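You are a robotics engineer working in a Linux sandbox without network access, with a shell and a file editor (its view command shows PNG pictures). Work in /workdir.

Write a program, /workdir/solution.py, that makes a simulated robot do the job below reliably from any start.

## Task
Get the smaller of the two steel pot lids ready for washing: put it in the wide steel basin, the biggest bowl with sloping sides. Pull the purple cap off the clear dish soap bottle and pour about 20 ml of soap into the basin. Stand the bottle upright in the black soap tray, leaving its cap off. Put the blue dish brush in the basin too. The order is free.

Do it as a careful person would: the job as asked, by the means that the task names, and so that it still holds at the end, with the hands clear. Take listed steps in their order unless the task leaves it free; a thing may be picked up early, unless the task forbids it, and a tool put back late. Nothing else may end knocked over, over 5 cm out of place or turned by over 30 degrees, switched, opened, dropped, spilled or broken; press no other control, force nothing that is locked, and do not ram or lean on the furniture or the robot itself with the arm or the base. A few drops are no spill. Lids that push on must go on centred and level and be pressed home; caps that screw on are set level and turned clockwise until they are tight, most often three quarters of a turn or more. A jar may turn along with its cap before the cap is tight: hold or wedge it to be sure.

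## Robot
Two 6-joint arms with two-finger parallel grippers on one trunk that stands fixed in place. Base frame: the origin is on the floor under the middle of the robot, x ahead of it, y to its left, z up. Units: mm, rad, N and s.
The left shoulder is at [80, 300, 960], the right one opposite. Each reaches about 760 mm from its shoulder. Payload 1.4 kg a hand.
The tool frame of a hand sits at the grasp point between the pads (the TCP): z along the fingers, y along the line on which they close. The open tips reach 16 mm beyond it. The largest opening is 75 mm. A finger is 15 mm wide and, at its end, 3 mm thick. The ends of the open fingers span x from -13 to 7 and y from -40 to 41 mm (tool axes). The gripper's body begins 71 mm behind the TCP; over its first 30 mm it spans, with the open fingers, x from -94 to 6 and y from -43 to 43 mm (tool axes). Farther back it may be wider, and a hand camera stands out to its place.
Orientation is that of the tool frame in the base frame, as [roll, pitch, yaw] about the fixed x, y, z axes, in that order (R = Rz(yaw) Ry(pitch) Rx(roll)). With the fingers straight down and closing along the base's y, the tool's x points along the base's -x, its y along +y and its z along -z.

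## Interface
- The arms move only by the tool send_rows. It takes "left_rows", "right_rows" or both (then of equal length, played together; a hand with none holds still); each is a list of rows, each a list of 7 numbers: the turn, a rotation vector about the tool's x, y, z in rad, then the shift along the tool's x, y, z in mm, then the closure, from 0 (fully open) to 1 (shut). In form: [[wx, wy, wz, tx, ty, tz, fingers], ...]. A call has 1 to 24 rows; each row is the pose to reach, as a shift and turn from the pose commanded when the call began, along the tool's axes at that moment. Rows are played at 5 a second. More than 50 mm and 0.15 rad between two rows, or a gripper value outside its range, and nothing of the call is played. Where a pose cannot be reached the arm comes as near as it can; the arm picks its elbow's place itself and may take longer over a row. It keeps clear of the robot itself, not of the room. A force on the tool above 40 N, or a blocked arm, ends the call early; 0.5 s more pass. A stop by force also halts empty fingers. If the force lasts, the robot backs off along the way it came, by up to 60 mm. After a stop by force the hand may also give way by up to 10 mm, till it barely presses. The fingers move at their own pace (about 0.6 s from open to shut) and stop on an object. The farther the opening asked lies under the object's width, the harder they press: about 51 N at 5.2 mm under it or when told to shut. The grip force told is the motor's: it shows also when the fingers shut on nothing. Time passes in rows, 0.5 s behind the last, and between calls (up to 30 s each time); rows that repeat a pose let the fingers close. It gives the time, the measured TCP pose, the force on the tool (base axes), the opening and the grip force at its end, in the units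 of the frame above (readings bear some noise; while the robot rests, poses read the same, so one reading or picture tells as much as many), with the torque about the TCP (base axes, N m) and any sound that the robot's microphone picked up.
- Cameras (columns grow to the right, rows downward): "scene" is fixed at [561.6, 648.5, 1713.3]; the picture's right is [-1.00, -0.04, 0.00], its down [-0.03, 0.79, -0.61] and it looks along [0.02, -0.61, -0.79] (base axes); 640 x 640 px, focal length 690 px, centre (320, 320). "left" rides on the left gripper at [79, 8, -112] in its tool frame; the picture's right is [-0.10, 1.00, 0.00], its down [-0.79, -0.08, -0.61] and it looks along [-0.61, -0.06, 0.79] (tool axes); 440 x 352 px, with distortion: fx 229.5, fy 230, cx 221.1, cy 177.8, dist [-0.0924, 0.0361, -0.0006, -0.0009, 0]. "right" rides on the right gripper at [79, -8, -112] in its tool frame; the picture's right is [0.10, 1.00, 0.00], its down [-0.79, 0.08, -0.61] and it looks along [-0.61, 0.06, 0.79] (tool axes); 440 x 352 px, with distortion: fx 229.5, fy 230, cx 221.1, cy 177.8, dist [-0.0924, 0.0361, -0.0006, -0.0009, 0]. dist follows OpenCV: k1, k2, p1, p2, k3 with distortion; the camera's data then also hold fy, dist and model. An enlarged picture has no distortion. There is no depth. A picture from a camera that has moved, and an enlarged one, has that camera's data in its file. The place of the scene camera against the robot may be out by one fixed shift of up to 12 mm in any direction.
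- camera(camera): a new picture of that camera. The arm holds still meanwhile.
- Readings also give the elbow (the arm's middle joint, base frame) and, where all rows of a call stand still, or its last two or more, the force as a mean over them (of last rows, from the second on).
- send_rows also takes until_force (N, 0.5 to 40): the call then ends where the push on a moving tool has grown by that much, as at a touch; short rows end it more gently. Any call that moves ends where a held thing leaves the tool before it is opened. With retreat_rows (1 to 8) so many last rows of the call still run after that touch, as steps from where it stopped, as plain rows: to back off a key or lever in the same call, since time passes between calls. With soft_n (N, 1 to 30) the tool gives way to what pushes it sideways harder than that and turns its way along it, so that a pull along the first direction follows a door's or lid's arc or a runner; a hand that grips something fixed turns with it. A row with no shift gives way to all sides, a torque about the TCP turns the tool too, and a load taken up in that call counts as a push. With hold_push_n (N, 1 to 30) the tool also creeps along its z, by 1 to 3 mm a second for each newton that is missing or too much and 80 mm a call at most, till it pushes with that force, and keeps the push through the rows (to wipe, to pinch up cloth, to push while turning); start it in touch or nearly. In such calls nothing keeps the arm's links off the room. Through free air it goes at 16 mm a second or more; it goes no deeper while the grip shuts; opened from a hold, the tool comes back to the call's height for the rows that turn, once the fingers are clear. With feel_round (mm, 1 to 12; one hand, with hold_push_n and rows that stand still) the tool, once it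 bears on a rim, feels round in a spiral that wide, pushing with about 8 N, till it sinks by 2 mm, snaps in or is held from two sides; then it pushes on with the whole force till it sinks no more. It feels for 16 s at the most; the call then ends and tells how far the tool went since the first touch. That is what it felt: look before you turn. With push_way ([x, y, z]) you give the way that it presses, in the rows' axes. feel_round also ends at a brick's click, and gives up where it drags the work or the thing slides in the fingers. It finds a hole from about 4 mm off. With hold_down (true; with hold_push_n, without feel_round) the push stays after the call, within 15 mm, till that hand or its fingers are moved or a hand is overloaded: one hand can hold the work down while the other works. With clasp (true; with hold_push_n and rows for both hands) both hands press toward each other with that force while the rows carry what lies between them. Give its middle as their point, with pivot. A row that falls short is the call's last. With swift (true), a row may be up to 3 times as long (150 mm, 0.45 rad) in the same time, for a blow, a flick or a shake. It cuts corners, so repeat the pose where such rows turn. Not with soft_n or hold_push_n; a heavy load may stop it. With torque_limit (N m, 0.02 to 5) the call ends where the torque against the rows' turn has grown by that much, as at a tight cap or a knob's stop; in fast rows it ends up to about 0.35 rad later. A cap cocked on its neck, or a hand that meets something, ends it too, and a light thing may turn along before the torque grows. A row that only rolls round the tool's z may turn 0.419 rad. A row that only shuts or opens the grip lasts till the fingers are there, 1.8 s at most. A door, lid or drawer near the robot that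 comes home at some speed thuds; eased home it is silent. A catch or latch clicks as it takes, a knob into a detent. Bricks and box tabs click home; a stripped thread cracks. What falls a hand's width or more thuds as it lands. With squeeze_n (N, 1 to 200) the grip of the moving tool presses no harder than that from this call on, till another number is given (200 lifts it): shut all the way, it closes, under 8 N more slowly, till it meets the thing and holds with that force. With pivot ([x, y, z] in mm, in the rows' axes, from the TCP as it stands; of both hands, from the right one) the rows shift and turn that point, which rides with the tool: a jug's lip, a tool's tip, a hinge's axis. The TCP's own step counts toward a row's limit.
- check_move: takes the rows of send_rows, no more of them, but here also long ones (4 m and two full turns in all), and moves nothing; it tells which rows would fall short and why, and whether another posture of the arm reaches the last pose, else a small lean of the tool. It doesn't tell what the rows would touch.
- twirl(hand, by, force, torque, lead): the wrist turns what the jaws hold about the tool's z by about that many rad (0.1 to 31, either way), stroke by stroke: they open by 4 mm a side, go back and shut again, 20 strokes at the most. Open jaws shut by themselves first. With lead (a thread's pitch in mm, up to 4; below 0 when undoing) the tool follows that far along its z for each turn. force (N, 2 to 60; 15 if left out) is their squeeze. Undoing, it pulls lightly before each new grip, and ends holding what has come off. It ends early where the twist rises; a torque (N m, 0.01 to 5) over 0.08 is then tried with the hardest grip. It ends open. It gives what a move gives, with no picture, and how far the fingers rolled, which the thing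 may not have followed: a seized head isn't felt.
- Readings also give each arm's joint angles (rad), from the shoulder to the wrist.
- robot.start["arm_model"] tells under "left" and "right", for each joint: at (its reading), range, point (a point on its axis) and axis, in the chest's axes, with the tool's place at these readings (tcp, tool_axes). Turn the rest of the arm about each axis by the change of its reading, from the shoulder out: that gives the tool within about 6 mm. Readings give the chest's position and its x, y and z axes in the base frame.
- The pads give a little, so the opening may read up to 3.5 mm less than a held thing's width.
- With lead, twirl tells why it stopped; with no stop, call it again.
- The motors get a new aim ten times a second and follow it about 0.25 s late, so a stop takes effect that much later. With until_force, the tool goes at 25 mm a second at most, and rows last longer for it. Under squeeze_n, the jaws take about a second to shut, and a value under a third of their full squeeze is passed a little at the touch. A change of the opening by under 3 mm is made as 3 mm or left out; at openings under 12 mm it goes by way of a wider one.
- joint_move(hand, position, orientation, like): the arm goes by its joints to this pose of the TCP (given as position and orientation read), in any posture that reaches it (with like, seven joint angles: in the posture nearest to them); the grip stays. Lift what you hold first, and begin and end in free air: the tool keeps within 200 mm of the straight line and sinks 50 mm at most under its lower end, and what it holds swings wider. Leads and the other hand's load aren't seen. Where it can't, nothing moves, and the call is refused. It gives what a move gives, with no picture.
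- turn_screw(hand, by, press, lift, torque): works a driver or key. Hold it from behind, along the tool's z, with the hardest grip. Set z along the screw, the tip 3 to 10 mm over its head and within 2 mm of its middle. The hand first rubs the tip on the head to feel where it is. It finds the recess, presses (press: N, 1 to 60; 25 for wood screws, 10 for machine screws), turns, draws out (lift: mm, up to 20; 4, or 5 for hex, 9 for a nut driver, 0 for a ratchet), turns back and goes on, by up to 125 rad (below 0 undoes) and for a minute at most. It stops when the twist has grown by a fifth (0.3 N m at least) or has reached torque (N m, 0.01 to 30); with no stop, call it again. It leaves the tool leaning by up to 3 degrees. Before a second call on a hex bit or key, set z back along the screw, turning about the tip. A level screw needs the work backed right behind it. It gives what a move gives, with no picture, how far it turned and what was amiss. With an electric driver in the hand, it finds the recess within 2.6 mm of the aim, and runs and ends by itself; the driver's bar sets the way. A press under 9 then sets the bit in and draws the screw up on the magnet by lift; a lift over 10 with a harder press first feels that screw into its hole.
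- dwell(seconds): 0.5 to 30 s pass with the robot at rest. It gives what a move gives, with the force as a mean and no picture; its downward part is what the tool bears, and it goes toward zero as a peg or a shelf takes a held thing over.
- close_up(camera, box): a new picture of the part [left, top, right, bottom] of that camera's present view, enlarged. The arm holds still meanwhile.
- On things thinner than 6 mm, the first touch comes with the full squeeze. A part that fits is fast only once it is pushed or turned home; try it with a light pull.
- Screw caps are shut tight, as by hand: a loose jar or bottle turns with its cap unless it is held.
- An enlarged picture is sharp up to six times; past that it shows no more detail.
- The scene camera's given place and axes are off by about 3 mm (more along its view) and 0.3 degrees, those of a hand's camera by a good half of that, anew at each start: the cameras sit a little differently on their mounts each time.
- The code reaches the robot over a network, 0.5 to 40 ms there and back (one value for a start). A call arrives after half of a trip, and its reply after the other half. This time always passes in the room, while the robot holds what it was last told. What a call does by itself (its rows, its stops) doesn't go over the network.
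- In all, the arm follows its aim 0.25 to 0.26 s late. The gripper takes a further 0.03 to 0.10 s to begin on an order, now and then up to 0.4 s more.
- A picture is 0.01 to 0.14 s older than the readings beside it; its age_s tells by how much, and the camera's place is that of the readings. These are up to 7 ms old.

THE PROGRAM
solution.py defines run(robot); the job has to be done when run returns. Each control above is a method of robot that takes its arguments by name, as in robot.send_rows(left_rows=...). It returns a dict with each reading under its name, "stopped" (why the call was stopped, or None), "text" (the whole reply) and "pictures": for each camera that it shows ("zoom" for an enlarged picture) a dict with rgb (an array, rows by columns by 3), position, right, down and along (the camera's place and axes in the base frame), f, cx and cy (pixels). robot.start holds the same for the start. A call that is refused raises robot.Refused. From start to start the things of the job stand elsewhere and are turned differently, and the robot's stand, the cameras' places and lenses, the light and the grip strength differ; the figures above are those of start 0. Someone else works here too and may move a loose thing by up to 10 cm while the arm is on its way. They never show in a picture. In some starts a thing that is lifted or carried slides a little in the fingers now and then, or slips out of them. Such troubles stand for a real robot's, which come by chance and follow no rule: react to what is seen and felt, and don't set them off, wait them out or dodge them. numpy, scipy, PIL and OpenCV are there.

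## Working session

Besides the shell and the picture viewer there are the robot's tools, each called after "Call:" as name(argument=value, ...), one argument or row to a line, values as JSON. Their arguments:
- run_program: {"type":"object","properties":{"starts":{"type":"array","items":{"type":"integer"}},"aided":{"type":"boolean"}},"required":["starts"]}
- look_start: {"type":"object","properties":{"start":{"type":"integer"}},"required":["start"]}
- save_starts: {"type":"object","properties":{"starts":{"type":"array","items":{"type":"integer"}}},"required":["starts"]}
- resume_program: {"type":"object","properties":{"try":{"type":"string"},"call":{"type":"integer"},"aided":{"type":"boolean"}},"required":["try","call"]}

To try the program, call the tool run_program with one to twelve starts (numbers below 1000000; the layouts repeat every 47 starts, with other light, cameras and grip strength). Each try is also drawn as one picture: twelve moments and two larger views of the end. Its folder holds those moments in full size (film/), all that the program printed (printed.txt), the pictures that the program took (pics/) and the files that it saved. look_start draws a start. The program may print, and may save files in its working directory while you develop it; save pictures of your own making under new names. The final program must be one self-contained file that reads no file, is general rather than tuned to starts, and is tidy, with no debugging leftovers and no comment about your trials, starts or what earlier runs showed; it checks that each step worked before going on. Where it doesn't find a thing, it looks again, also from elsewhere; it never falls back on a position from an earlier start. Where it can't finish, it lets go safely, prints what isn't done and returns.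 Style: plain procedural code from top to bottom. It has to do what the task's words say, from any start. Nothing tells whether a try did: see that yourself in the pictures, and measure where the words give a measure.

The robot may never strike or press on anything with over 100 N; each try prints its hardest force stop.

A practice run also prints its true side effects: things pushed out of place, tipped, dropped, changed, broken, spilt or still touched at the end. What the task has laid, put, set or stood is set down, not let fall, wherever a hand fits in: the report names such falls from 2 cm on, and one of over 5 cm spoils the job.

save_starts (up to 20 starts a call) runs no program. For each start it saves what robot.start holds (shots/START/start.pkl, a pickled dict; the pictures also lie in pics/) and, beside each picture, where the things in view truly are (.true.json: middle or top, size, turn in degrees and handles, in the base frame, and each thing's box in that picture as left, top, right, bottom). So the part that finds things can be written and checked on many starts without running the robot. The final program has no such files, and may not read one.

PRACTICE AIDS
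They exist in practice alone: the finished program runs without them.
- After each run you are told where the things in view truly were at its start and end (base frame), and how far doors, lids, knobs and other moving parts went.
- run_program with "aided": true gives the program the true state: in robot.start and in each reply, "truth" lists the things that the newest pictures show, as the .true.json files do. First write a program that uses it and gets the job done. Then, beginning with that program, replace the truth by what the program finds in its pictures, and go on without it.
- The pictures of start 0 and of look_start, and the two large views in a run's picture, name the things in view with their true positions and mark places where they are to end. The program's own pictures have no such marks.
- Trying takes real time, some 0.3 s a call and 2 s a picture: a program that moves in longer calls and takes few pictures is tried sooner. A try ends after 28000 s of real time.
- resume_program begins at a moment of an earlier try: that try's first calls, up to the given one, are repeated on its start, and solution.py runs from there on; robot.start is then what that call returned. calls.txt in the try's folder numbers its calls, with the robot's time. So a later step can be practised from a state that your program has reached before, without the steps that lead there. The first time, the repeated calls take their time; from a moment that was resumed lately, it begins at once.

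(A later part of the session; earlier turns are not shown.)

```bash
cd /workdir && wc -l src/* && cat src/a_head.py src/b_vision.py
```

```text
  126 src/a_head.py
  271 src/b_vision.py
  167 src/c_motion.py
  107 src/d_find.py
  281 src/e_bottle.py
  114 src/f_lid.py
   66 src/g_brush.py
   46 src/h_run.py
 1178 total
"""Soap into the steel basin, the open bottle into the tray, the small lid and the brush into the basin."""
from types import SimpleNamespace

import cv2
import numpy as np
from scipy.spatial.transform import Rotation

# Sizes in mm. Heights are in the base frame.
COUNTER = 860
RIM_HEIGHT, RIM_RADIUS, FLOOR_HEIGHT = COUNTER + 91, 128, COUNTER + 5
KNOB_HEIGHT, LID_RADIUS = COUNTER + 48, 83
CAP_HEIGHT = COUNTER + 155
HEAD_HEIGHT = COUNTER + 25
TRAY_HEIGHT, PAD_HEIGHT = COUNTER + 34, COUNTER + 16
CLEAR_HEIGHT = COUNTER + 170
WORK_AREA = np.array([[470.0, -520.0], [900.0, 640.0]])
GRANITE = np.array([68, 65.5, 60])
UP = np.array([0.0, 0.0, 1.0])
SIDE = {"left": 1, "right": -1}


class Trouble(Exception):
    """A step cannot go on."""


# ---------------------------------------------------------------- geometry

def turn(vector):
    return Rotation.from_rotvec(vector).as_matrix()


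def turn_vector(matrix):
    return Rotation.from_matrix(matrix).as_rotvec()


def spin(yaw):
    return turn(np.radians(yaw) * UP)


def nod(pitch):
    return turn([0, np.radians(pitch), 0])


def heading(vector):
    return np.degrees(np.arctan2(vector[1], vector[0]))


def wrap(angle, period=360):
    return (angle + period / 2) % period - period / 2


def unit(vector):
    return vector / np.linalg.norm(vector)


def gap(a, b):
    """Distance in plan view."""
    return np.linalg.norm((np.asarray(a) - b)[..., :2], axis=-1)


def pose(point, axes):
    result = np.eye(4)
    result[:3, :3], result[:3, 3] = axes, point
    return result


def aim(yaw, tilt, roll=0):
    """Tool axes with the fingers heading to yaw, tilted up from straight down, and rolled (degrees)."""
    return spin(yaw) @ nod(-tilt) @ np.diag([-1.0, 1.0, -1.0]) @ spin(roll)


def to_base(frame, points):
    return np.asarray(points) @ frame[:3, :3].T + frame[:3, 3]


def to_frame(frame, points):
    return (np.asarray(points) - frame[:3, 3]) @ frame[:3, :3]


def raised(frame, by):
    return pose(frame[:3, 3] + by * UP, frame[:3, :3])


def backed(frame, by):
    return pose(frame[:3, 3] - by * frame[:3, 2], frame[:3, :3])


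def holding(point, axes, in_tool):
    """The tool pose that brings a point riding with the tool to this place."""
    return pose(point - axes @ in_tool, axes)


def bearing(hand, point):
    return heading(point - np.array([60, 300 * SIDE[hand], 0]))


def slack(hand, frame):
    """How far a tool pose lies inside the arm's reach (mm) and the wrist's ranges (degrees)."""
    wrist = to_base(frame, [-44, 0, -166.5]) - [60, 300 * SIDE[hand], 960]
    into_plane = spin(-heading(wrist))
    wrist, axes = into_plane @ wrist, into_plane @ frame[:3, :3]
    fingers = axes[:, 2]
    tilt = np.arctan2(fingers[0], -fingers[2])
    out, up = wrist[0] - 20 - 74 * np.sin(tilt), wrist[2] + 74 * np.cos(tilt)
    stretch = np.hypot(out, up)
    forearm = np.arctan2(up, out) - np.arccos(min(1, (stretch ** 2 + 252.3 ** 2 - 264 ** 2) / (2 * stretch * 252.3)))
    unrolled = np.array([-np.cos(tilt), 0, -np.sin(tilt)])
    roll = np.arctan2(np.cross(unrolled, axes[:, 0]) @ fingers, unrolled @ axes[:, 0])
    angles = np.degrees([1.329 + forearm - tilt, np.arcsin(fingers[1]), roll])
    return min(516 - stretch, *(np.array([88, 88, 118]) - np.abs(angles)))


def tilt_of(frame):
    return np.degrees(np.arccos(-frame[2, 2]))


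def reachable(hand, frame, spare=12):
    """A tool pose, with the fingers tilted up by as much as the arm needs to get there."""
    across = unit(np.cross(frame[:3, 2] + [0.05, 0, 0], UP))
    for more in range(max(91 - int(tilt_of(frame)), 1)):
        tilted = pose(frame[:3, 3], turn(np.radians(more) * across) @ frame[:3, :3])
        if slack(hand, tilted) > spare:
            break
    if slack(hand, tilted) < -5:
        raise Trouble(f"a place is beyond the {hand} arm's reach")
    return tilted


# ---------------------------------------------------------------- shapes: lists of convex parts

def ring(rx, ry, z, power=2.0):
    a = np.linspace(0, 2 * np.pi, 32, endpoint=False)
    x, y = (np.sign(w) * np.abs(w) ** (2 / power) for w in (np.cos(a), np.sin(a)))
    return np.c_[rx * x, ry * y, np.full(32, z)]


def loft(rings):
    return [np.vstack(pair) for pair in zip(rings, rings[1:])]


def lathe(profile):
    return loft([ring(r, r, z) for r, z in profile])


def turned(shape, axes):
    return [part @ axes.T for part in shape]


# The knob's outline takes in its mirror image in the lid.
KNOB = lathe([(9.3, -35), (14.4, -32), (11.8, -25.8), (16.5, -23.2), (16.8, -20), (10.3, -13.4), (10.3, -7.2),
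              (13.4, -4.6), (20.6, -2), (20.6, 3), (16.8, 5.7), (8.2, 6.7)])
CAP = lathe([(13.5, -12), (13.5, 11), (12.5, 12)])
COLLAR = lathe([(12.8, -17), (12.8, -15)])
COLLAR_FRONT = loft([np.array([[r, 0, z] for r in (10.5, 13) for z in (-17, -15)]) @ spin(angle).T
                     for angle in range(70, 291, 22)])
# The brush lies along +x from the middle of its head: x, half width, half thickness, z.
BRUSH_SPINE = np.array([[2, 11.5, 4, 1], [25, 9.5, 5.5, 5], [50, 8.5, 6, 7], [75, 9.5, 6.5, 5.5], [100, 11, 7, 2],
                        [135, 12.5, 8, -5], [165, 13, 8, -11], [205, 12.5, 7, -16], [218, 10, 5.5, -17],
                        [225, 3, 2, -17]])
HANDLE = loft([ring(w, t, 0)[:, [2, 0, 1]] + [x, 0, z] for x, w, t, z in BRUSH_SPINE])
BRUSH = lathe([(20, -4), (21.5, -1.5), (21.5, 0), (18, 4), (10.5, 6)]) + HANDLE
GRIP_ON_NECK, GRIP_ON_HANDLE = np.array([48, 0, 7]), np.array([140, 0, -6])
TRAY_RIM = np.array([[-157, -65], [-147, -8], [-135, 32], [-110, 66], [-60, 91], [0, 100], [60, 87], [100, 64],
                     [141, 26], [159, -63], [142, -75], [70, -95], [0, -101], [-70, -96], [-140, -79]], float)
TRAY = [np.c_[TRAY_RIM, np.zeros(len(TRAY_RIM))]]
PAD = loft([ring(37.5, 45, z, 20) for z in (-10, 0)])


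# ---------------------------------------------------------------- pictures

def project(pic, points):
    d = np.asarray(points, float) - pic["position"]
    depth = np.maximum(d @ pic["along"], 1e-3)
    x, y = np.clip(d @ pic["right"] / depth, -3, 3), np.clip(d @ pic["down"] / depth, -3, 3)
    if "dist" in pic:
        k1, k2, p1, p2, k3 = pic["dist"]
        r = x * x + y * y
        s = 1 + r * (k1 + r * (k2 + r * k3))
        x, y = x * s + 2 * p1 * x * y + p2 * (r + 2 * x * x), y * s + p1 * (r + 2 * y * y) + 2 * p2 * x * y
    return np.stack([pic["cx"] + pic["f"] * x, pic["cy"] + pic.get("fy", pic["f"]) * y], -1)


def pitched(pic, degrees):
    axes = turn(np.radians(degrees) * np.asarray(pic["right"]))
    return {**pic, "down": axes @ pic["down"], "along": axes @ pic["along"]}


def at_height(pic, point, z):
    """Where the line of sight through a point meets a level plane."""
    ray = point - pic["position"]
    return pic["position"] + ray * (z - pic["position"][2]) / ray[..., 2:]


def blur(image, sigma):
    return cv2.GaussianBlur(image, (0, 0), sigma)


def sample(pic, points, step):
    """The log colours that a picture shows at a grid of points, step mm apart; NaN outside of it."""
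    pixels = project(pic, points).astype(np.float32)
    per_step = step * pic["f"] / np.linalg.norm(points.mean((0, 1)) - pic["position"])
    image = blur(pic["rgb"].astype(np.float32), max(0.5, 0.45 * per_step))
    return np.log(8 + cv2.remap(image, pixels[..., 0], pixels[..., 1], cv2.INTER_LINEAR, borderValue=(np.nan,) * 3))


def level_grid(corners, z, step):
    x, y = np.meshgrid(*(np.arange(lo, hi, step) for lo, hi in np.transpose(corners)))
    return np.dstack([x, y, np.full(x.shape, z)])


def balanced(pic):
    """A picture without its camera's colour cast and brightness, judged by the granite of the counter."""
    granite = np.nanmedian(sample(pic, level_grid([[600, -400], [850, 550]], COUNTER, 6), 6), (0, 1))
    return {**pic, "rgb": pic["rgb"] * (GRANITE / (np.exp(granite) - 8))}


def ramp(value, low, high):
    return np.clip((value - low) / (high - low), 0, 1)


def purple(colour):
    r, g, b = np.moveaxis(colour, -1, 0)
    return ramp(np.minimum((r + b) / 2, np.minimum(r, b) + 0.08) - g, 0.02, 0.3)


def blue(colour, least=0.12):
    r, g, b = np.moveaxis(colour, -1, 0)
    return ramp(np.minimum(b - g, 0.6 * (b - r) - np.maximum(r - g, 0)), least, 0.12 + 1.6 * least)


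def bluish(colour):
    """Blue, taking in the pale sheen that it has from close by."""
    return blue(colour, 0.01)


def dark(colour):
    """Darker than most of the view."""
    shade = colour.mean(-1)
    return 1 - ramp(shade - np.nanmedian(shade), -0.9, -0.3)


def inky(colour):
    return np.maximum(dark(colour), purple(colour))


def black(colour):
    """Dark and without the warm tone of the counter."""
    return 1 - ramp(colour.mean(-1) + 3 * (colour[..., 0] - colour[..., 2]), 3.5, 4.6)


def light(colour):
    return ramp(colour.mean(-1), 2.6, 4.2)


def match(pic, shape, tint, guess, span, step, depths=(1.0,), band=6):
    """Lays a shape's outline over the tinted patch that fits it best within span of the guess.

    depths are the distances to try, as multiples of the guess's. Returns the shape's place and the fit, -1 to 1.
    """
    eye = pic["position"]
    distance, along = np.linalg.norm(guess - eye), unit(guess - eye)
    right = unit(np.cross(along, UP + 1e-3))
    down = np.cross(along, right)

    def flat(points):
        return (points - eye) @ np.c_[right, down] * (distance / step / np.maximum((points - eye) @ along, 20))[:, None]

    nearest = flat(np.vstack(shape) + eye + min(depths) * (guess - eye)).clip(-300, 300)
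    low, high = np.floor(nearest.min(0) - 2 * band).astype(int), np.ceil(nearest.max(0) + 2 * band).astype(int)
    play = int(span / step) + 2
    u, v = np.meshgrid(*(np.arange(a - play, b + play) * step for a, b in zip(low, high)))
    image = tint(sample(pic, guess + u[..., None] * right + v[..., None] * down, step))
    seen = np.isfinite(image).astype(np.float32)
    image = np.nan_to_num(image).astype(np.float32)
    image = seen * (blur(image, 1) / (blur(seen, 1) + 1e-6) - blur(image, band) / (blur(seen, band) + 1e-6))
    fits, spots = [], []
    for depth in depths:
        mask = np.zeros(4 * (high - low)[::-1], np.uint8)
        for part in shape:
            corners = 4 * (flat(part + eye + depth * (guess - eye)) - low) + 1.5
            cv2.fillConvexPoly(mask, cv2.convexHull(np.round(16 * corners).astype(np.int32)), 255, cv2.LINE_8, 4)
        mask = cv2.resize(mask.astype(np.float32) / 255, None, fx=0.25, fy=0.25, interpolation=cv2.INTER_AREA)
        model = blur(mask, 1) - blur(mask, band)
        weight = blur(np.abs(model), band / 2)
        weight /= weight.max()
        common = cv2.matchTemplate(image, model * weight, cv2.TM_CCORR)
        power = cv2.matchTemplate(image ** 2 + 5e-4, weight, cv2.TM_CCORR)
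        fit = common / np.sqrt(power * (model ** 2 * weight).sum())
        row, col = np.add(np.unravel_index(fit[1:-1, 1:-1].argmax(), np.subtract(fit.shape, 2)), 1)
        fits.append(fit[row, col])
        spots.append([col + summit(fit[row, col - 1:col + 2]), row + summit(fit[row - 1:row + 2, col])])
    best = int(np.argmax(fits))
    index = best + (summit(fits[best - 1:best + 2]) if 0 < best < len(fits) - 1 else 0)
    depth, col, row = (np.interp(index, range(len(fits)), series) for series in (depths, *np.transpose(spots)))
    return eye + depth * (guess - eye + step * ((col - play) * right + (row - play) * down)), float(fits[best])


def summit(three):
    """Offset of a parabola's top from the middle one of three values."""
    a, b, c = three
    return float(np.clip((c - a) / (2 * max(2 * b - a - c, 1e-9)), -0.5, 0.5))


def peaks(score, grid, count, apart):
    score, found = np.nan_to_num(score, nan=-9), []
    for _ in range(count):
        index = np.unravel_index(score.argmax(), score.shape)
        found.append((grid[index], float(score[index])))
        score[gap(grid, grid[index]) < apart] = -9
    return found


def roundness(pic, grid, radii):
    """For each point of a level grid, how well the edges at these radii run round it."""
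    step = grid[0, 1, 0] - grid[0, 0, 0]
    edge = int(max(radii) / step) + 4
    wide = level_grid([grid[0, 0, :2] - edge * step, grid[-1, -1, :2] + (edge + 0.5) * step], grid[0, 0, 2], step)
    dy, dx = np.nan_to_num(np.gradient(blur(sample(pic, wide, step).mean(-1), 0.7)))
    ways = [blur(w, 1.0) for w in (dx * dx - dy * dy, 2 * dx * dy, dx * dx + dy * dy)]
    u, v = np.meshgrid(*[np.arange(-edge, edge + 1) * step] * 2)
    band = sum(np.exp(-0.5 * ((np.hypot(u, v) - r) / step) ** 2) for r in radii)
    angle = 2 * np.arctan2(v, u)
    return sum(cv2.matchTemplate((way / (ways[2] + 1e-3)).astype(np.float32),
                                 (band * wave / band.sum()).astype(np.float32), cv2.TM_CCORR)
               for way, wave in zip(ways, (np.cos(angle), np.sin(angle))))


def blobs(pic, tint, z, size):
    """A level grid over the work area, and how much a tinted patch of this size stands out at each point."""
    grid = level_grid(WORK_AREA, z, 3)
    image = tint(sample(pic, grid, 3))
    image = np.nan_to_num(image, nan=np.nanmedian(image) if np.isfinite(image).any() else 0)
    return grid, blur(image, size / 12) - blur(image, size / 4)


def best_match(pic, shape, tint, guesses, yaws, span, step):
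    """The best of several guesses and turns of a shape at a known height: place, yaw and fit."""
    tries = []
    for guess in guesses:
        for yaw in yaws:
            place, fit = match(pic, turned(shape, spin(yaw)), tint, guess, span, step)
            tries.append(SimpleNamespace(at=at_height(pic, place, guess[2]), yaw=yaw, fit=fit))
    return max(tries, key=lambda found: found.fit)


def best_turn(pic, shape, tint, guesses, yaws, span, step):
    rough = best_match(pic, shape, tint, guesses, yaws, span, 2 * step)
    finer = rough.yaw + (yaws[1] - yaws[0]) * np.linspace(-0.6, 0.6, 7)
    return best_match(pic, shape, tint, [rough.at], finer, 15, step)


def footprint(part, found):
    return cv2.convexHull((found.at + part @ spin(found.yaw).T)[:, :2].astype(np.float32))


# ---------------------------------------------------------------- finding things from afar

def spot_basin(pic):
    grid = level_grid(WORK_AREA, RIM_HEIGHT, 2)
    at, fit = peaks(roundness(pic, grid, [RIM_RADIUS - 2, RIM_RADIUS]), grid, 1, 0)[0]
    return SimpleNamespace(at=at, yaw=0, fit=fit)


def spot_lid(pic):
    """A dark knob in the middle of rings of the small lid's size."""
    low = level_grid(WORK_AREA, COUNTER + 6, 2)
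    rings = roundness(pic, low, [68, 75, 82])
    grid, score = blobs(pic, dark, KNOB_HEIGHT - 5, 50)
    tries = []
    for at, _ in peaks(rings, low, 3, 40) + peaks(score, grid, 12, 40):
        found = best_match(pic, KNOB, dark, [np.r_[at[:2], KNOB_HEIGHT]], [0], 16, 1.5)
        found.fit = np.sqrt(max(rings[gap(low, found.at) < 9].max(initial=0), 0) * max(found.fit, 0))
        tries.append(found)
    return max(tries, key=lambda found: found.fit)


def spot_cap(pic, z=CAP_HEIGHT):
    grid, score = blobs(pic, purple, z, 30)
    return best_match(pic, CAP + COLLAR, purple, [at for at, _ in peaks(score, grid, 5, 30)], [0], 20, 1.2)


def spot_brush(pic):
    grid, score = blobs(pic, blue, HEAD_HEIGHT, 40)
    return best_turn(pic, BRUSH, blue, [peaks(score, grid, 1, 0)[0][0]], np.arange(-180, 180, 10), 230, 2)


def spot_tray(pic):
    """The tray, and as its place the middle of the floor that the scouring pad leaves bare, rather on its near side."""
    grid, score = blobs(pic, black, PAD_HEIGHT, 200)
    pad = best_turn(pic, PAD, light, [at for at, _ in peaks(score, grid, 4, 120)], np.arange(-90, 90, 15), 120, 1.5)
    tray = best_turn(pic, TRAY, black, [np.r_[pad.at[:2], TRAY_HEIGHT]], np.arange(-180, 180, 10), 80, 1.1)
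    floor, taken = footprint(0.77 * TRAY[0], tray), footprint(PAD[0], pad)
    spots = level_grid([tray.at[:2] - 100, tray.at[:2] + 100], COUNTER + 3, 2).reshape(-1, 3)
    room = [min(cv2.pointPolygonTest(floor, at, True), -cv2.pointPolygonTest(taken, at, True))
            + 15 * (at[0] < pad.at[0]) for at in spots[:, :2].tolist()]
    fit = np.sqrt(max(tray.fit, 0) * max(pad.fit, 0)) if gap(pad.at, tray.at) < 90 else 0
    return SimpleNamespace(at=spots[np.argmax(room)], yaw=tray.yaw, fit=fit)
```

```bash
cd /workdir && cat src/c_motion.py src/d_find.py
```

```text
# ---------------------------------------------------------------- the arms

EASE = 11  # raising the command by this much takes the push off a soft arm that has come to rest, and lifts nothing


def tool(bot, hand):
    return pose(bot.now[hand + "_position"], Rotation.from_euler("xyz", bot.now[hand + "_orientation"]).as_matrix())


def opening(bot, hand):
    return bot.now[hand + "_gripper_width"]


def elbow(bot, hand):
    return bot.now[hand + "_joint angles"][3]


def slipping(bot):
    """The hands whose opening has changed by more than their load allows."""
    return [hand for hand, load in bot.loads.items() if abs(opening(bot, hand) - load.width) > load.allowed]


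def play(bot, steps, **options):
    """Plays, for each hand named, turns and shifts given in the tool's axes."""
    rows = {hand + "_rows": [[*map(float, step), bot.closure[hand]] for step in steps[hand]] for hand in steps}
    bot.now = bot.robot.send_rows(**rows, **options)
    if bot.now["stopped"]:
        raise Trouble(bot.now["stopped"])
    if slipping(bot):
        raise Trouble(f"the {bot.loads[slipping(bot)[0]].name} has slipped")


def move(bot, hand, goal, pace=35):
    """Goes to a pose along a straight line, by at most pace mm a row."""
    for _ in range(6):
        way = np.linalg.inv(tool(bot, hand)) @ goal
        whole = np.r_[turn_vector(way[:3, :3]), way[:3, 3]]
        count = int(max(np.linalg.norm(whole[:3]) * 300, np.linalg.norm(whole[3:])) / pace) + 1
        play(bot, {hand: [whole * k / count for k in range(1, min(count, 24) + 1)]})
        dbg("OUT OF REACH", hand, goal[:3, 3], slack(hand, goal), miss(bot, hand, goal)) if "out of reach" in bot.now["text"] else 0
        if count <= 24:
            return


def miss(bot, hand, goal):
    """How far the tool is from a pose, in mm; a degree counts as 2 mm."""
    way = np.linalg.inv(tool(bot, hand)) @ goal
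    return max(np.linalg.norm(way[:3, 3]), 2 * np.degrees(np.linalg.norm(turn_vector(way[:3, :3]))))


def reach(bot, hand, goal, within=4, pace=35):
    """Goes to a pose and makes up for what the soft joints fall short."""
    for _ in range(4):
        move(bot, hand, goal, pace)
        if miss(bot, hand, goal) < within:
            return
    dbg("short", hand, miss(bot, hand, goal))
    if miss(bot, hand, goal) > within + 15:
        raise Trouble(f"the {hand} hand does not get to its place")


def shift(bot, hand, by, pace=35):
    move(bot, hand, pose(tool(bot, hand)[:3, 3] + by, tool(bot, hand)[:3, :3]), pace)


def lower(bot, hand, lowest):
    """Lets a hand down step by step until it comes to rest; the tool is to be above the height lowest by then.

    Returns by how much the hand has stayed behind its command.
    """
    sunk = [0]
    while sum(sunk[-2:]) > 3.5 or (max(sunk) < 4 and len(sunk) < 6):
        before = tool(bot, hand)[2, 3]
        if before < lowest:
            raise Trouble(f"there is nothing under the {hand} hand")
        shift(bot, hand, -7 * UP, 3)
        sunk.append(before - tool(bot, hand)[2, 3])
    dbg("lower", tool(bot, hand)[2, 3] - lowest, np.array(sunk))
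    return sum(7 - step for step in sunk[1:])


def park(bot, hand):
    """Lifts a hand above all that stands on the counter, and draws it back to where it hides nothing."""
    here = tool(bot, hand)
    if here[0, 3] > 375 and here[2, 3] < CLEAR_HEIGHT + 20:
        reach(bot, hand, reachable(hand, raised(backed(here, 25), max(CLEAR_HEIGHT - here[2, 3], 70))), 18, 18)
    move(bot, hand, pose([345, 320 * SIDE[hand], CLEAR_HEIGHT], aim(0, 40)))


# ---------------------------------------------------------------- holding things

def open_to(bot, hand, width):
    bot.loads.pop(hand, None)
    bot.closure[hand] = float(1 - width / 75)
    play(bot, {hand: np.zeros((4, 6))}, squeeze_n=200)


def grasp(bot, hand, name, thing, least, most):
    """Shuts a hand on a thing of this pose and width, first gently, then fully, and notes how it holds it."""
    bot.closure[hand] = 1.0
    play(bot, {hand: np.zeros((7, 6))}, squeeze_n=30)
    play(bot, {hand: np.zeros((4, 6))}, squeeze_n=200)
    dbg("grasp", name, opening(bot, hand))
    if not least < opening(bot, hand) < most:
        raise Trouble(f"the {name} is not between the fingers")
    here = tool(bot, hand)
    load = SimpleNamespace(name=name, width=opening(bot, hand), allowed=6, home=here, grip=np.linalg.inv(thing) @ here)
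    bot.loads[hand] = bot.taken[hand, name] = load
    return load


def holds(bot, hand, name):
    return hand in bot.loads and bot.loads[hand].name == name


def held(bot, hand):
    """The pose of what a hand holds."""
    return tool(bot, hand) @ np.linalg.inv(bot.loads[hand].grip)


def bringing(bot, hand, point, axes):
    """The tool pose that brings what a hand holds to this place and turn."""
    return reachable(hand, pose(point, axes) @ bot.loads[hand].grip)


def lift(bot, hand, away, height):
    """Lifts what a hand has gripped, and carries it a way across."""
    home = bot.loads[hand].home
    move(bot, hand, reachable(hand, pose(home[:3, 3] + 0.2 * away + 60 * UP, home[:3, :3]), 3), 12)
    move(bot, hand, reachable(hand, pose(home[:3, 3] + away + height * UP, home[:3, :3]), 3), 20)


def set_down(bot, hand, goal, above):
    """Lets what a hand holds down from so far above a tool pose until it is borne, and lets go."""
    reach(bot, hand, reachable(hand, raised(goal, above)), 5, 12)
    lower(bot, hand, goal[2, 3] - 40)
    shift(bot, hand, EASE * UP)
    dbg("down", bot.loads[hand].name, truth(bot.loads[hand].name, bot))
    open_to(bot, hand, min(opening(bot, hand) + 26, 75))
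    park(bot, hand)


def put_back(bot, hand):
    """Sets what a hand holds down at its home, however low it may hang in the fingers."""
    home = bot.loads[hand].home
    if gap(tool(bot, hand)[:3, 3], home[:3, 3]) > 40:
        move(bot, hand, reachable(hand, raised(home, 140)), 20)
    set_down(bot, hand, home, min(75, max(tool(bot, hand)[2, 3] - home[2, 3], 10)))


def recover(bot):
    """After a mishap: puts back what has slid in the fingers, and takes empty hands out of the way."""
    slid = slipping(bot)
    for hand in slid:
        bot.loads[hand].width, bot.loads[hand].allowed = opening(bot, hand), 6
        if opening(bot, hand) < 4:
            del bot.loads[hand]
    if "left" in bot.loads and holds(bot, "right", bot.loads["left"].name):
        del bot.loads["left"]
    for hand in SIDE:
        if hand not in bot.loads and tool(bot, hand)[0, 3] > 375:
            open_to(bot, hand, min(opening(bot, hand) + 30, 75))
            park(bot, hand)
    for hand in set(slid) & set(bot.loads):
        put_back(bot, hand)


# ---------------------------------------------------------------- looking for things

# For each thing: how it is found from afar, the least fit that counts, and the hand that may go and look for it.
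SPOTTERS = {"basin": (spot_basin, 0.42, "left"), "cap": (spot_cap, 0.55, "right"), "lid": (spot_lid, 0.4, "left"),
            "brush": (spot_brush, 0.6, "right"), "tray": (spot_tray, 0.48, "left")}
# For each thing seen from close by: its shape, tint and size, the turns about its own axes to try, and the distances.
NEAR_AND_FAR = np.linspace(-1, 1, 9)
ROLLS = [(roll, 0, 0) for roll in range(-9, 10, 3)]
LOOKS = {"cap": (CAP + COLLAR, purple, 20, [(roll, 0, 0) for roll in range(-24, 25, 4)], NEAR_AND_FAR),
         "neck": (COLLAR_FRONT, inky, 20, ROLLS, NEAR_AND_FAR),
         "lid": (KNOB, dark, 25, ROLLS, NEAR_AND_FAR),
         "brush": (BRUSH, bluish, 35, [(0, 0, yaw) for yaw in range(-12, 13, 3)], NEAR_AND_FAR),
         "handle": ([part - GRIP_ON_HANDLE for part in BRUSH], bluish, 45,
                    [(0, pitch, yaw) for pitch in range(-8, 9, 4) for yaw in range(-9, 10, 3)],
                    np.array([-0.12, 0, 0.12]))}


def picture(bot, camera):
    pic = bot.robot.camera(camera=camera)["pictures"][camera]
    return balanced(pic) if camera == "scene" else pic


def close_up(bot, camera, point, radius):
    """An enlarged picture of what lies within radius of a point."""
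    pic = dict(bot.robot.start["pictures"][camera])
    if camera != "scene":
        moved = tool(bot, camera) @ np.linalg.inv(bot.first[camera])
        pic.update({way: moved[:3, :3] @ pic[way] for way in ("right", "down", "along")})
        pic["position"] = to_base(moved, pic["position"])
    size, depth = np.array(pic["rgb"].shape[1::-1]), max((point - pic["position"]) @ pic["along"], 1)
    half = size / 2 * np.clip(2 * radius * pic["f"] / depth / size.min(), 1 / 6, 1)
    middle = np.clip(project(pic, point), half, size - half)
    box = [round(edge) for edge in (*(middle - half), *(middle + half))]
    return bot.robot.close_up(camera=camera, box=box)["pictures"]["zoom"]


def find(bot, name):
    """Finds a thing with the scene camera, else from above with a hand's camera, whose pitch is known only roughly."""
    spot, least, hand = SPOTTERS[name]
    found = spot(picture(bot, "scene"))
    dbg("find", name, found.at, found.yaw, found.fit)
    in_scene = found.fit >= least
    if not in_scene:
        for side, yaw in ((330, 0), (200, -35)):
            move(bot, hand, reachable(hand, pose([400, side * SIDE[hand], 1090], aim(yaw * SIDE[hand], 20))))
            pic = picture(bot, hand)
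            for other in (spot(pitched(pic, error)) for error in (-4, 0, 4)):
                if other.fit > found.fit and np.all((WORK_AREA[0] < other.at[:2]) & (other.at[:2] < WORK_AREA[1])):
                    found = other
            dbg("survey", name, found.at, found.yaw, found.fit)
        park(bot, hand)
    if found.fit < least:
        raise Trouble(f"the {name} is not to be seen")
    found.in_scene = in_scene
    return found


def sight(bot, hand, name, guess, span):
    """The pose of a thing as a hand's camera sees it, within span of a guess; its size tells how far it is."""
    shape, tint, size, angles, farther = LOOKS[name]
    place, turns = guess[:3, 3], guess[:3, :3] @ turn(np.radians(angles))
    pic = close_up(bot, hand, place, size + span)
    depth = np.clip(1.2 * span / np.linalg.norm(place - pic["position"]), 0.08, 0.3)

    def best(tries, within, deeper, step, band):
        return max(((*match(pic, turned(shape, axes), tint, place, within, step, 1 + deeper * farther, band), axes)
                    for axes in tries), key=lambda one: one[1])

    place, _, _ = best(turns[::2], span, depth, size / 20, 4)
    place, _, axes = best(turns, 8, 0.1, size / 25, 4)
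    place, fit, _ = best([axes], 5, 0.1, size / 45, 5)
    dbg("sight", name, place, place - guess[:3, 3], np.degrees(turn_vector(guess[:3, :3].T @ axes)), fit)
    if fit > 0.45:
        return pose(place, axes)
    if span > 100:
        raise Trouble(f"the {name} is not where it was")
    return sight(bot, hand, name, guess, max(span + 50, 101))


def home_in(bot, hand, name, thing, grip, backs):
    """Comes up to a thing by stages, and looks at each until it keeps its place. grip is the tool's pose in its frame.

    After each mishap the hand looks from farther off.
    """
    axes = thing[:3, :3]
    for back in backs:
        for _ in range(4):
            vantage = backed(thing @ grip, back)
            vantage[:2, 3] -= bot.mishaps * back / 10 * vantage[:2, 2]
            bent = elbow(bot, hand)
            reach(bot, hand, reachable(hand, vantage, 3), 3 + back / 15, 12 + back / 5)
            if min(bent, elbow(bot, hand)) < 0.8:  # at the end of a nearly straight arm the hand sways for a while
                bot.now = bot.robot.dwell(seconds=3)
            before, thing = thing, sight(bot, hand, name, pose(thing[:3, 3], axes), 18 + back / 2)
            if np.linalg.norm((thing - before)[:3, 3]) < 5 + back / 6:
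                break
    return thing


def check_basin(bot, basin):
    """Makes sure, with a hand over it, that the basin still stands where it was found."""
    grid = level_grid([basin[:2] - 120, basin[:2] + 120], RIM_HEIGHT, 2)
    at, fit = peaks(roundness(picture(bot, "scene"), grid, [RIM_RADIUS - 2, RIM_RADIUS]), grid, 1, 0)[0]
    dbg("check basin", at - basin, fit)
    return at if fit > 0.45 else basin
```

```bash
cd /workdir && cat src/e_bottle.py
```

```text
# ---------------------------------------------------------------- the bottle

# The bottle's frame lies in the middle of its cap, with z up and x away from the hand that holds it.
HAND_ON_BOTTLE = pose([-12, 0, -60], aim(0, 72))
HAND_ON_CAP = holding(np.zeros(3), aim(0, 48), np.array([2, 0, 4]))
MOUTH, BOTTLE_BASE = 9 * UP, COUNTER - CAP_HEIGHT
DOSE, ML_PER_MM, ML_PER_DEGREE = 20, 2.1, 3.2


def soap_shape(fill):
    return loft([ring(29, 19, 0, 2.7), ring(31.5, 21, 3, 2.7), ring(31.5, 21, fill, 2.7)])


def bottle_turn(bot, cap):
    """The heading of the bottle's long side, from the outline of the soap in it."""
    foot = cap + BOTTLE_BASE * UP
    pic = close_up(bot, "right", foot + 20 * UP, 60)

    def fit(yaw, fill):
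        soap = turned(soap_shape(fill), spin(yaw))
        return match(pic, soap, purple, foot, 25, 1, (0.94, 0.98, 1.02, 1.06), band=4)[1], yaw, fill

    _, yaw, fill = max(fit(yaw, fill) for yaw in range(-90, 90, 15) for fill in (14, 21, 30, 42))
    best = max(fit(yaw + more, fill * factor) for more in (-8, -4, 0, 4, 8) for factor in (0.85, 1, 1.15))
    dbg("turn", best, truth("bottle"))
    return best[1]


def grip_bottle(bot, look, bottle):
    """Grips the bottle under its shoulder with the right hand, homing in on its cap or its neck."""
    bottle = home_in(bot, "right", look, bottle, HAND_ON_BOTTLE, (85, 40))
    reach(bot, "right", reachable("right", bottle @ HAND_ON_BOTTLE, 3), 3, 12)
    return grasp(bot, "right", "bottle", bottle, 37, 66)


def lift_bottle(bot, basin):
    lift(bot, "right", 20 * unit((held(bot, "right")[:3, 3] - basin) * [1, 1, 0]) + [-50, 0, 0], 125)


def stand_up(bot, bottle):
    """Takes a leaning bottle by its cap and stands it on its foot."""
    grip = pose([-4, 0, 0], aim(0, 72))
    bottle = home_in(bot, "right", "cap", pose(bottle[:3, 3], spin(5)), grip, (85, 40))
    reach(bot, "right", reachable("right", bottle @ grip, 3), 3, 12)
    load = grasp(bot, "right", "bottle", bottle, 21, 30)
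    foot = to_base(bottle, BOTTLE_BASE * UP)
    load.home = pose([*(1.3 * foot - 0.3 * bottle[:3, 3])[:2], bottle[2, 3] + 4], spin(5)) @ grip
    set_down(bot, "right", load.home, 25)


def take_capped_bottle(bot):
    """Takes the bottle by two opposite faces, and notes how the hand's view of it differs from the scene camera's."""
    basin, bottle = find(bot, "basin").at, pose(find(bot, "cap").at, spin(5))
    open_to(bot, "right", 75)
    bottle = home_in(bot, "right", "cap", bottle, pose([-79, 0, -56], aim(0, 45)), (100,))
    if bottle[2, 2] < np.cos(np.radians(14)):
        stand_up(bot, bottle)
        raise Trouble("the bottle was leaning")
    yaw = wrap(bottle_turn(bot, bottle[:3, 3]) - 10, 90) + 10
    load = grip_bottle(bot, "cap", pose(bottle[:3, 3], spin(np.clip(yaw, -22, 40))))
    load.allowed = 2  # if the bottle slid any lower, these fingers would bar the way to the cap
    cap = held(bot, "right")[:3, 3]
    seen = best_match(picture(bot, "scene"), CAP + COLLAR, purple, [np.r_[cap[:2], CAP_HEIGHT]], [0], 30, 1.2)
    bot.offset["right"] = (cap - seen.at) * (seen.fit > 0.5)
    dbg("offset", bot.offset["right"], seen.fit)
    lift_bottle(bot, basin)


def keep_open_bottle(bot):
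    """Takes the open bottle up again if it has been set down or has slid out of the fingers."""
    if not holds(bot, "right", "bottle"):
        basin, last = find(bot, "basin").at, bot.taken["right", "bottle"]
        bot.soap.marks = np.full(2, np.nan)
        open_to(bot, "right", 75)
        grip_bottle(bot, "neck", last.home @ np.linalg.inv(last.grip))
        lift_bottle(bot, basin)


def bottle_view(bot, bottle, depth, top, bottom, half_width):
    """The right hand's view of a bottle, laid onto an upright plane through it: heights and log colours."""
    y, z = np.meshgrid(np.arange(-half_width, half_width, 0.5), np.arange(top, bottom, -0.25))
    points = to_base(bottle, np.dstack([np.full(y.shape, depth), y, z]))
    return z[:, 0], sample(close_up(bot, "right", points.mean((0, 1)), 40), points, 0.25)


def flattest(strength, width):
    """The row of an image with the strongest level run of this many columns, and how strong that is."""
    runs = np.median(np.lib.stride_tricks.sliding_window_view(np.nan_to_num(strength), width, axis=1), -1).max(1)
    return runs.argmax(), runs.max()


def collar_height(bot, bottle):
    """Where the dark collar of the bottle's neck is seen in the bottle's frame; NaN if it is not."""
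    z, colour = bottle_view(bot, bottle, -13, 0, -36, 16)
    shade = cv2.blur(colour.mean(-1), (1, 4))
    row, strength = flattest(np.minimum(shade[:-24], shade[24:]) - shade[12:-12], 24)
    dbg("collar", z[row + 12], strength)
    return z[row + 12] if strength > 0.5 else np.nan


def cap_place(bot):
    """A pose for the cap near the counter's edge, where the left hand's way is clear of the basin and the lid."""
    basin, lid = find(bot, "basin").at, find(bot, "lid").at

    def room(at):
        across = spin(bearing("left", at))[:, 1]
        return min(abs((lid - at) @ across) - LID_RADIUS, abs((basin - at) @ across) - RIM_RADIUS - 20, 40)

    spot = max((np.array([basin[0] - 70, basin[1] + aside, COUNTER + 12]) for aside in range(150, 450, 10)), key=room)
    return pose(spot, spin(bearing("left", spot)))


def hands_apart(bot):
    return tool(bot, "left")[2, 3] - tool(bot, "right")[2, 3]


def pull_cap(bot):
    """The left hand pulls the cap off the bottle, which the right hand holds in front of the trunk."""
    place = cap_place(bot)
    if not holds(bot, "right", "bottle"):
        take_capped_bottle(bot)
        move(bot, "right", bringing(bot, "right", [445, -55, 1130], spin(45)))
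    reach(bot, "right", bringing(bot, "right", [441, -13, 1048], spin(80)), 6)
    open_to(bot, "left", 44)
    cap = home_in(bot, "left", "cap", pose(held(bot, "right")[:3, 3], spin(-80)), HAND_ON_CAP, (100, 40))
    reach(bot, "left", cap @ HAND_ON_CAP, 2.5, 12)
    load = grasp(bot, "left", "bottle", cap, 22, 30)
    together = hands_apart(bot)
    for _ in range(6):
        play(bot, {hand: [np.r_[0, 0, 0, SIDE[hand] * by * UP @ tool(bot, hand)[:3, :3]] for by in (5, 10, 15)]
                   for hand in SIDE})
        dbg("pull", hands_apart(bot) - together, opening(bot, "left"), opening(bot, "right"))
        if hands_apart(bot) > together + 45:
            break
    else:
        raise Trouble("the cap does not come off")
    load.name, load.home = "cap", reachable("left", place @ load.grip)
    bot.loads["right"].allowed = 6


def put_cap_down(bot):
    if "left" not in bot.loads:
        print("The cap has fallen from the hand.")
        return
    if tool(bot, "left")[1, 3] < 100:
        move(bot, "left", backed(tool(bot, "left"), 60))
        park(bot, "left")
    move(bot, "left", raised(backed(bot.loads["left"].home, 100), 80))
    set_down(bot, "left", bot.loads["left"].home, 35)


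def soap_marks(bot):
    """The heights of the collar and of the soap's level in the upright bottle's frame; NaN for what is not seen."""
    bottle, broadside = held(bot, "right"), bot.loads["right"].width > 52
    collar = collar_height(bot, bottle)
    z, colour = bottle_view(bot, bottle, 20 if broadside else 30, -122, -165, 26)
    tint = cv2.blur((colour[..., 0] + colour[..., 2]) / 2 - colour[..., 1], (1, 4))
    highest = np.fmin(-130, bot.soap.marks[1] + 4)  # under the label's edge, and no higher than the level was before
    row, strength = flattest((tint[8:] - tint[:-8]) * (z[4:-4, None] < highest), 36)
    dbg("level", z[row + 4], strength)
    return np.array([collar, z[row + 4] if 0.08 < strength < 0.4 else np.nan])  # a stronger edge is print on the label


def pouring(bot, basin, roll, shifted):
    """The right hand's pose, level and rolled, with the bottle's mouth over the basin and shifted from there."""
    yaw = bearing("right", basin) - 12
    in_tool = to_frame(bot.loads["right"].grip, MOUTH)
    for short in range(0, 100, 3):
        mouth = basin + bot.offset["right"] * [1, 1, 0] + spin(yaw) @ [0, -25, 75] - spin(yaw + 12) @ [short, 0, 0]
        if slack("right", holding(mouth, aim(yaw, 90, -105), in_tool)) > 8:
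            return holding(mouth + spin(yaw) @ shifted, aim(yaw, 90, -roll), in_tool)
    raise Trouble("the basin is beyond the right arm's reach")


def hold_upright(bot, basin):
    """Holds the bottle upright, high beside the basin."""
    yaw = bearing("right", basin) - 12
    place = pouring(bot, basin, 90, [-100, -10, 125])[:3, 3]
    reach(bot, "right", bringing(bot, "right", place, spin(yaw)), 4, 25)


def tip_bottle(bot, basin, more):
    """Holds the bottle tipped over the basin a while, by more degrees than before. Returns the basin's place."""
    soap = bot.soap
    for _ in range(3):
        move(bot, "right", pouring(bot, basin, 60, [-25, -15, 60]), 25)
        reach(bot, "right", pouring(bot, basin, 78, [0, 0, 22]), 5, 15)
        before, basin = basin, check_basin(bot, basin)
        if gap(before, basin) < 12:
            break
    soap.roll += more
    soap.expected = max(min(soap.gave / 2 + ML_PER_DEGREE * more, 2 * (soap.roll - 96.5)), 0)
    rolls = [[0, 0, -np.radians(soap.roll - 78) * min(k / 5, 1), 0, 0, 0] for k in range(1, 9)]
    play(bot, {"right": rolls}, pivot=[-44, 0, 0])  # about the wrist's own axis, so that the other joints rest
    bot.now = bot.robot.dwell(seconds=6)
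    dbg("tipped", soap.roll, float(np.degrees(np.arccos(held(bot, "right")[2, 2]))), truth("bottle", bot))
    move(bot, "right", pouring(bot, basin, 60, [-25, -15, 60]))
    return basin


def pour(bot):
    """Tips the bottle again and again, until the level in it has fallen by the dose.

    The thick soap runs slowly: a tip gives about half of what the last one gave, and some more for each added degree.
    That sets the next tilt, and stands in for the measure where the level is hidden.
    """
    keep_open_bottle(bot)
    basin, soap = find(bot, "basin").at, bot.soap
    move(bot, "right", raised(tool(bot, "right"), max(1085 - tool(bot, "right")[2, 3], 0)))
    while True:
        hold_upright(bot, basin)
        bot.now = bot.robot.dwell(seconds=12)
        marks = soap_marks(bot)
        slid, fallen = soap.marks - marks
        gave = ML_PER_MM * (fallen - np.fmax(slid, 0))
        soap.gave = soap.expected if np.isnan(gave) else max(gave, 0)
        soap.poured += soap.gave
        dbg("poured", soap.poured, "gave", gave, "expected", soap.expected)
        soap.marks, soap.expected = marks, 0
        if soap.poured > DOSE - 3.25:
            return
        if soap.roll > 112:
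            raise Trouble(f"only {soap.poured:.0f} ml of soap come out")
        basin = tip_bottle(bot, basin, np.clip((DOSE - soap.poured - soap.gave / 2) / ML_PER_DEGREE, -3, 5.5))


def stand_bottle(bot):
    """Stands the bottle on the tray's bare floor, beside the pad."""
    keep_open_bottle(bot)
    move(bot, "right", bringing(bot, "right", [370, -150, 1120], spin(20)))
    tray = find(bot, "tray")
    for _ in range(3):
        foot = tray.at + bot.offset["right"] - [8, 0, 0]  # it slides ahead a little as it is pressed down
        goal = bringing(bot, "right", foot - BOTTLE_BASE * UP, spin(tray.yaw + 35))
        reach(bot, "right", raised(goal, 90), 8, 25)
        again = spot_tray(picture(bot, "scene"))
        dbg("tray again", again.at - tray.at, again.yaw - tray.yaw, again.fit)
        if again.fit < 0.5 or gap(again.at, tray.at) < 15:
            break
        tray = again
    bot.loads["right"].home = goal
    reach(bot, "right", raised(goal, 50), 4, 20)
    reach(bot, "right", raised(goal, 22), 4, 12)
    lower(bot, "right", goal[2, 3] - 25)
    shift(bot, "right", EASE * UP)
    bottle = held(bot, "right")
    dbg("down", "bottle", truth("bottle", bot))
    open_to(bot, "right", 75)
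    move(bot, "right", backed(tool(bot, "right"), 60), 15)
    if gap(sight(bot, "right", "neck", bottle, 35)[:3, 3], bottle[:3, 3]) > 40:
        raise Trouble("the bottle does not stand in its place")
    park(bot, "right")


def bottle_lean(bot):
    """By how much the scene camera shows the standing bottle's collar off to the side of its foot; 0 if upright."""
    pic, last = picture(bot, "scene"), bot.taken["right", "bottle"]
    bottle = last.home @ np.linalg.inv(last.grip)
    collar = best_match(pic, COLLAR_RING, tinged, [bottle[:3, 3] - bot.offset["right"]], [0], 45, 0.8)
    plumb, yaws = collar.at + BOTTLE_BASE * UP, heading(bottle[:3, 0]) + np.arange(0, 360, 90)

    def foot(span):
        shapes = soap_shape(12), soap_shape(12) + LABEL_BAND
        return max((best_match(pic, shape, tinged, [plumb], yaws, span, 1) for shape in shapes), key=lambda one: one.fit)

    anywhere, under = foot(40), foot(8)
    dbg("lean", plumb - anywhere.at, collar.fit, anywhere.fit, under.fit, truth("bottle"))
    return (plumb - anywhere.at) * (collar.fit > 0.4 and anywhere.fit > under.fit + 0.25)


def straighten_bottle(bot):
    """A bottle that leans has its foot on the pad or the tray's wall: it is stood anew, toward the side of its lean."""
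    if not holds(bot, "right", "bottle"):
        lean = bottle_lean(bot)
        if not lean.any():
            return
        bot.offset["right"] += 0.6 * lean
    stand_bottle(bot)
    raise Trouble("the bottle was leaning")
```

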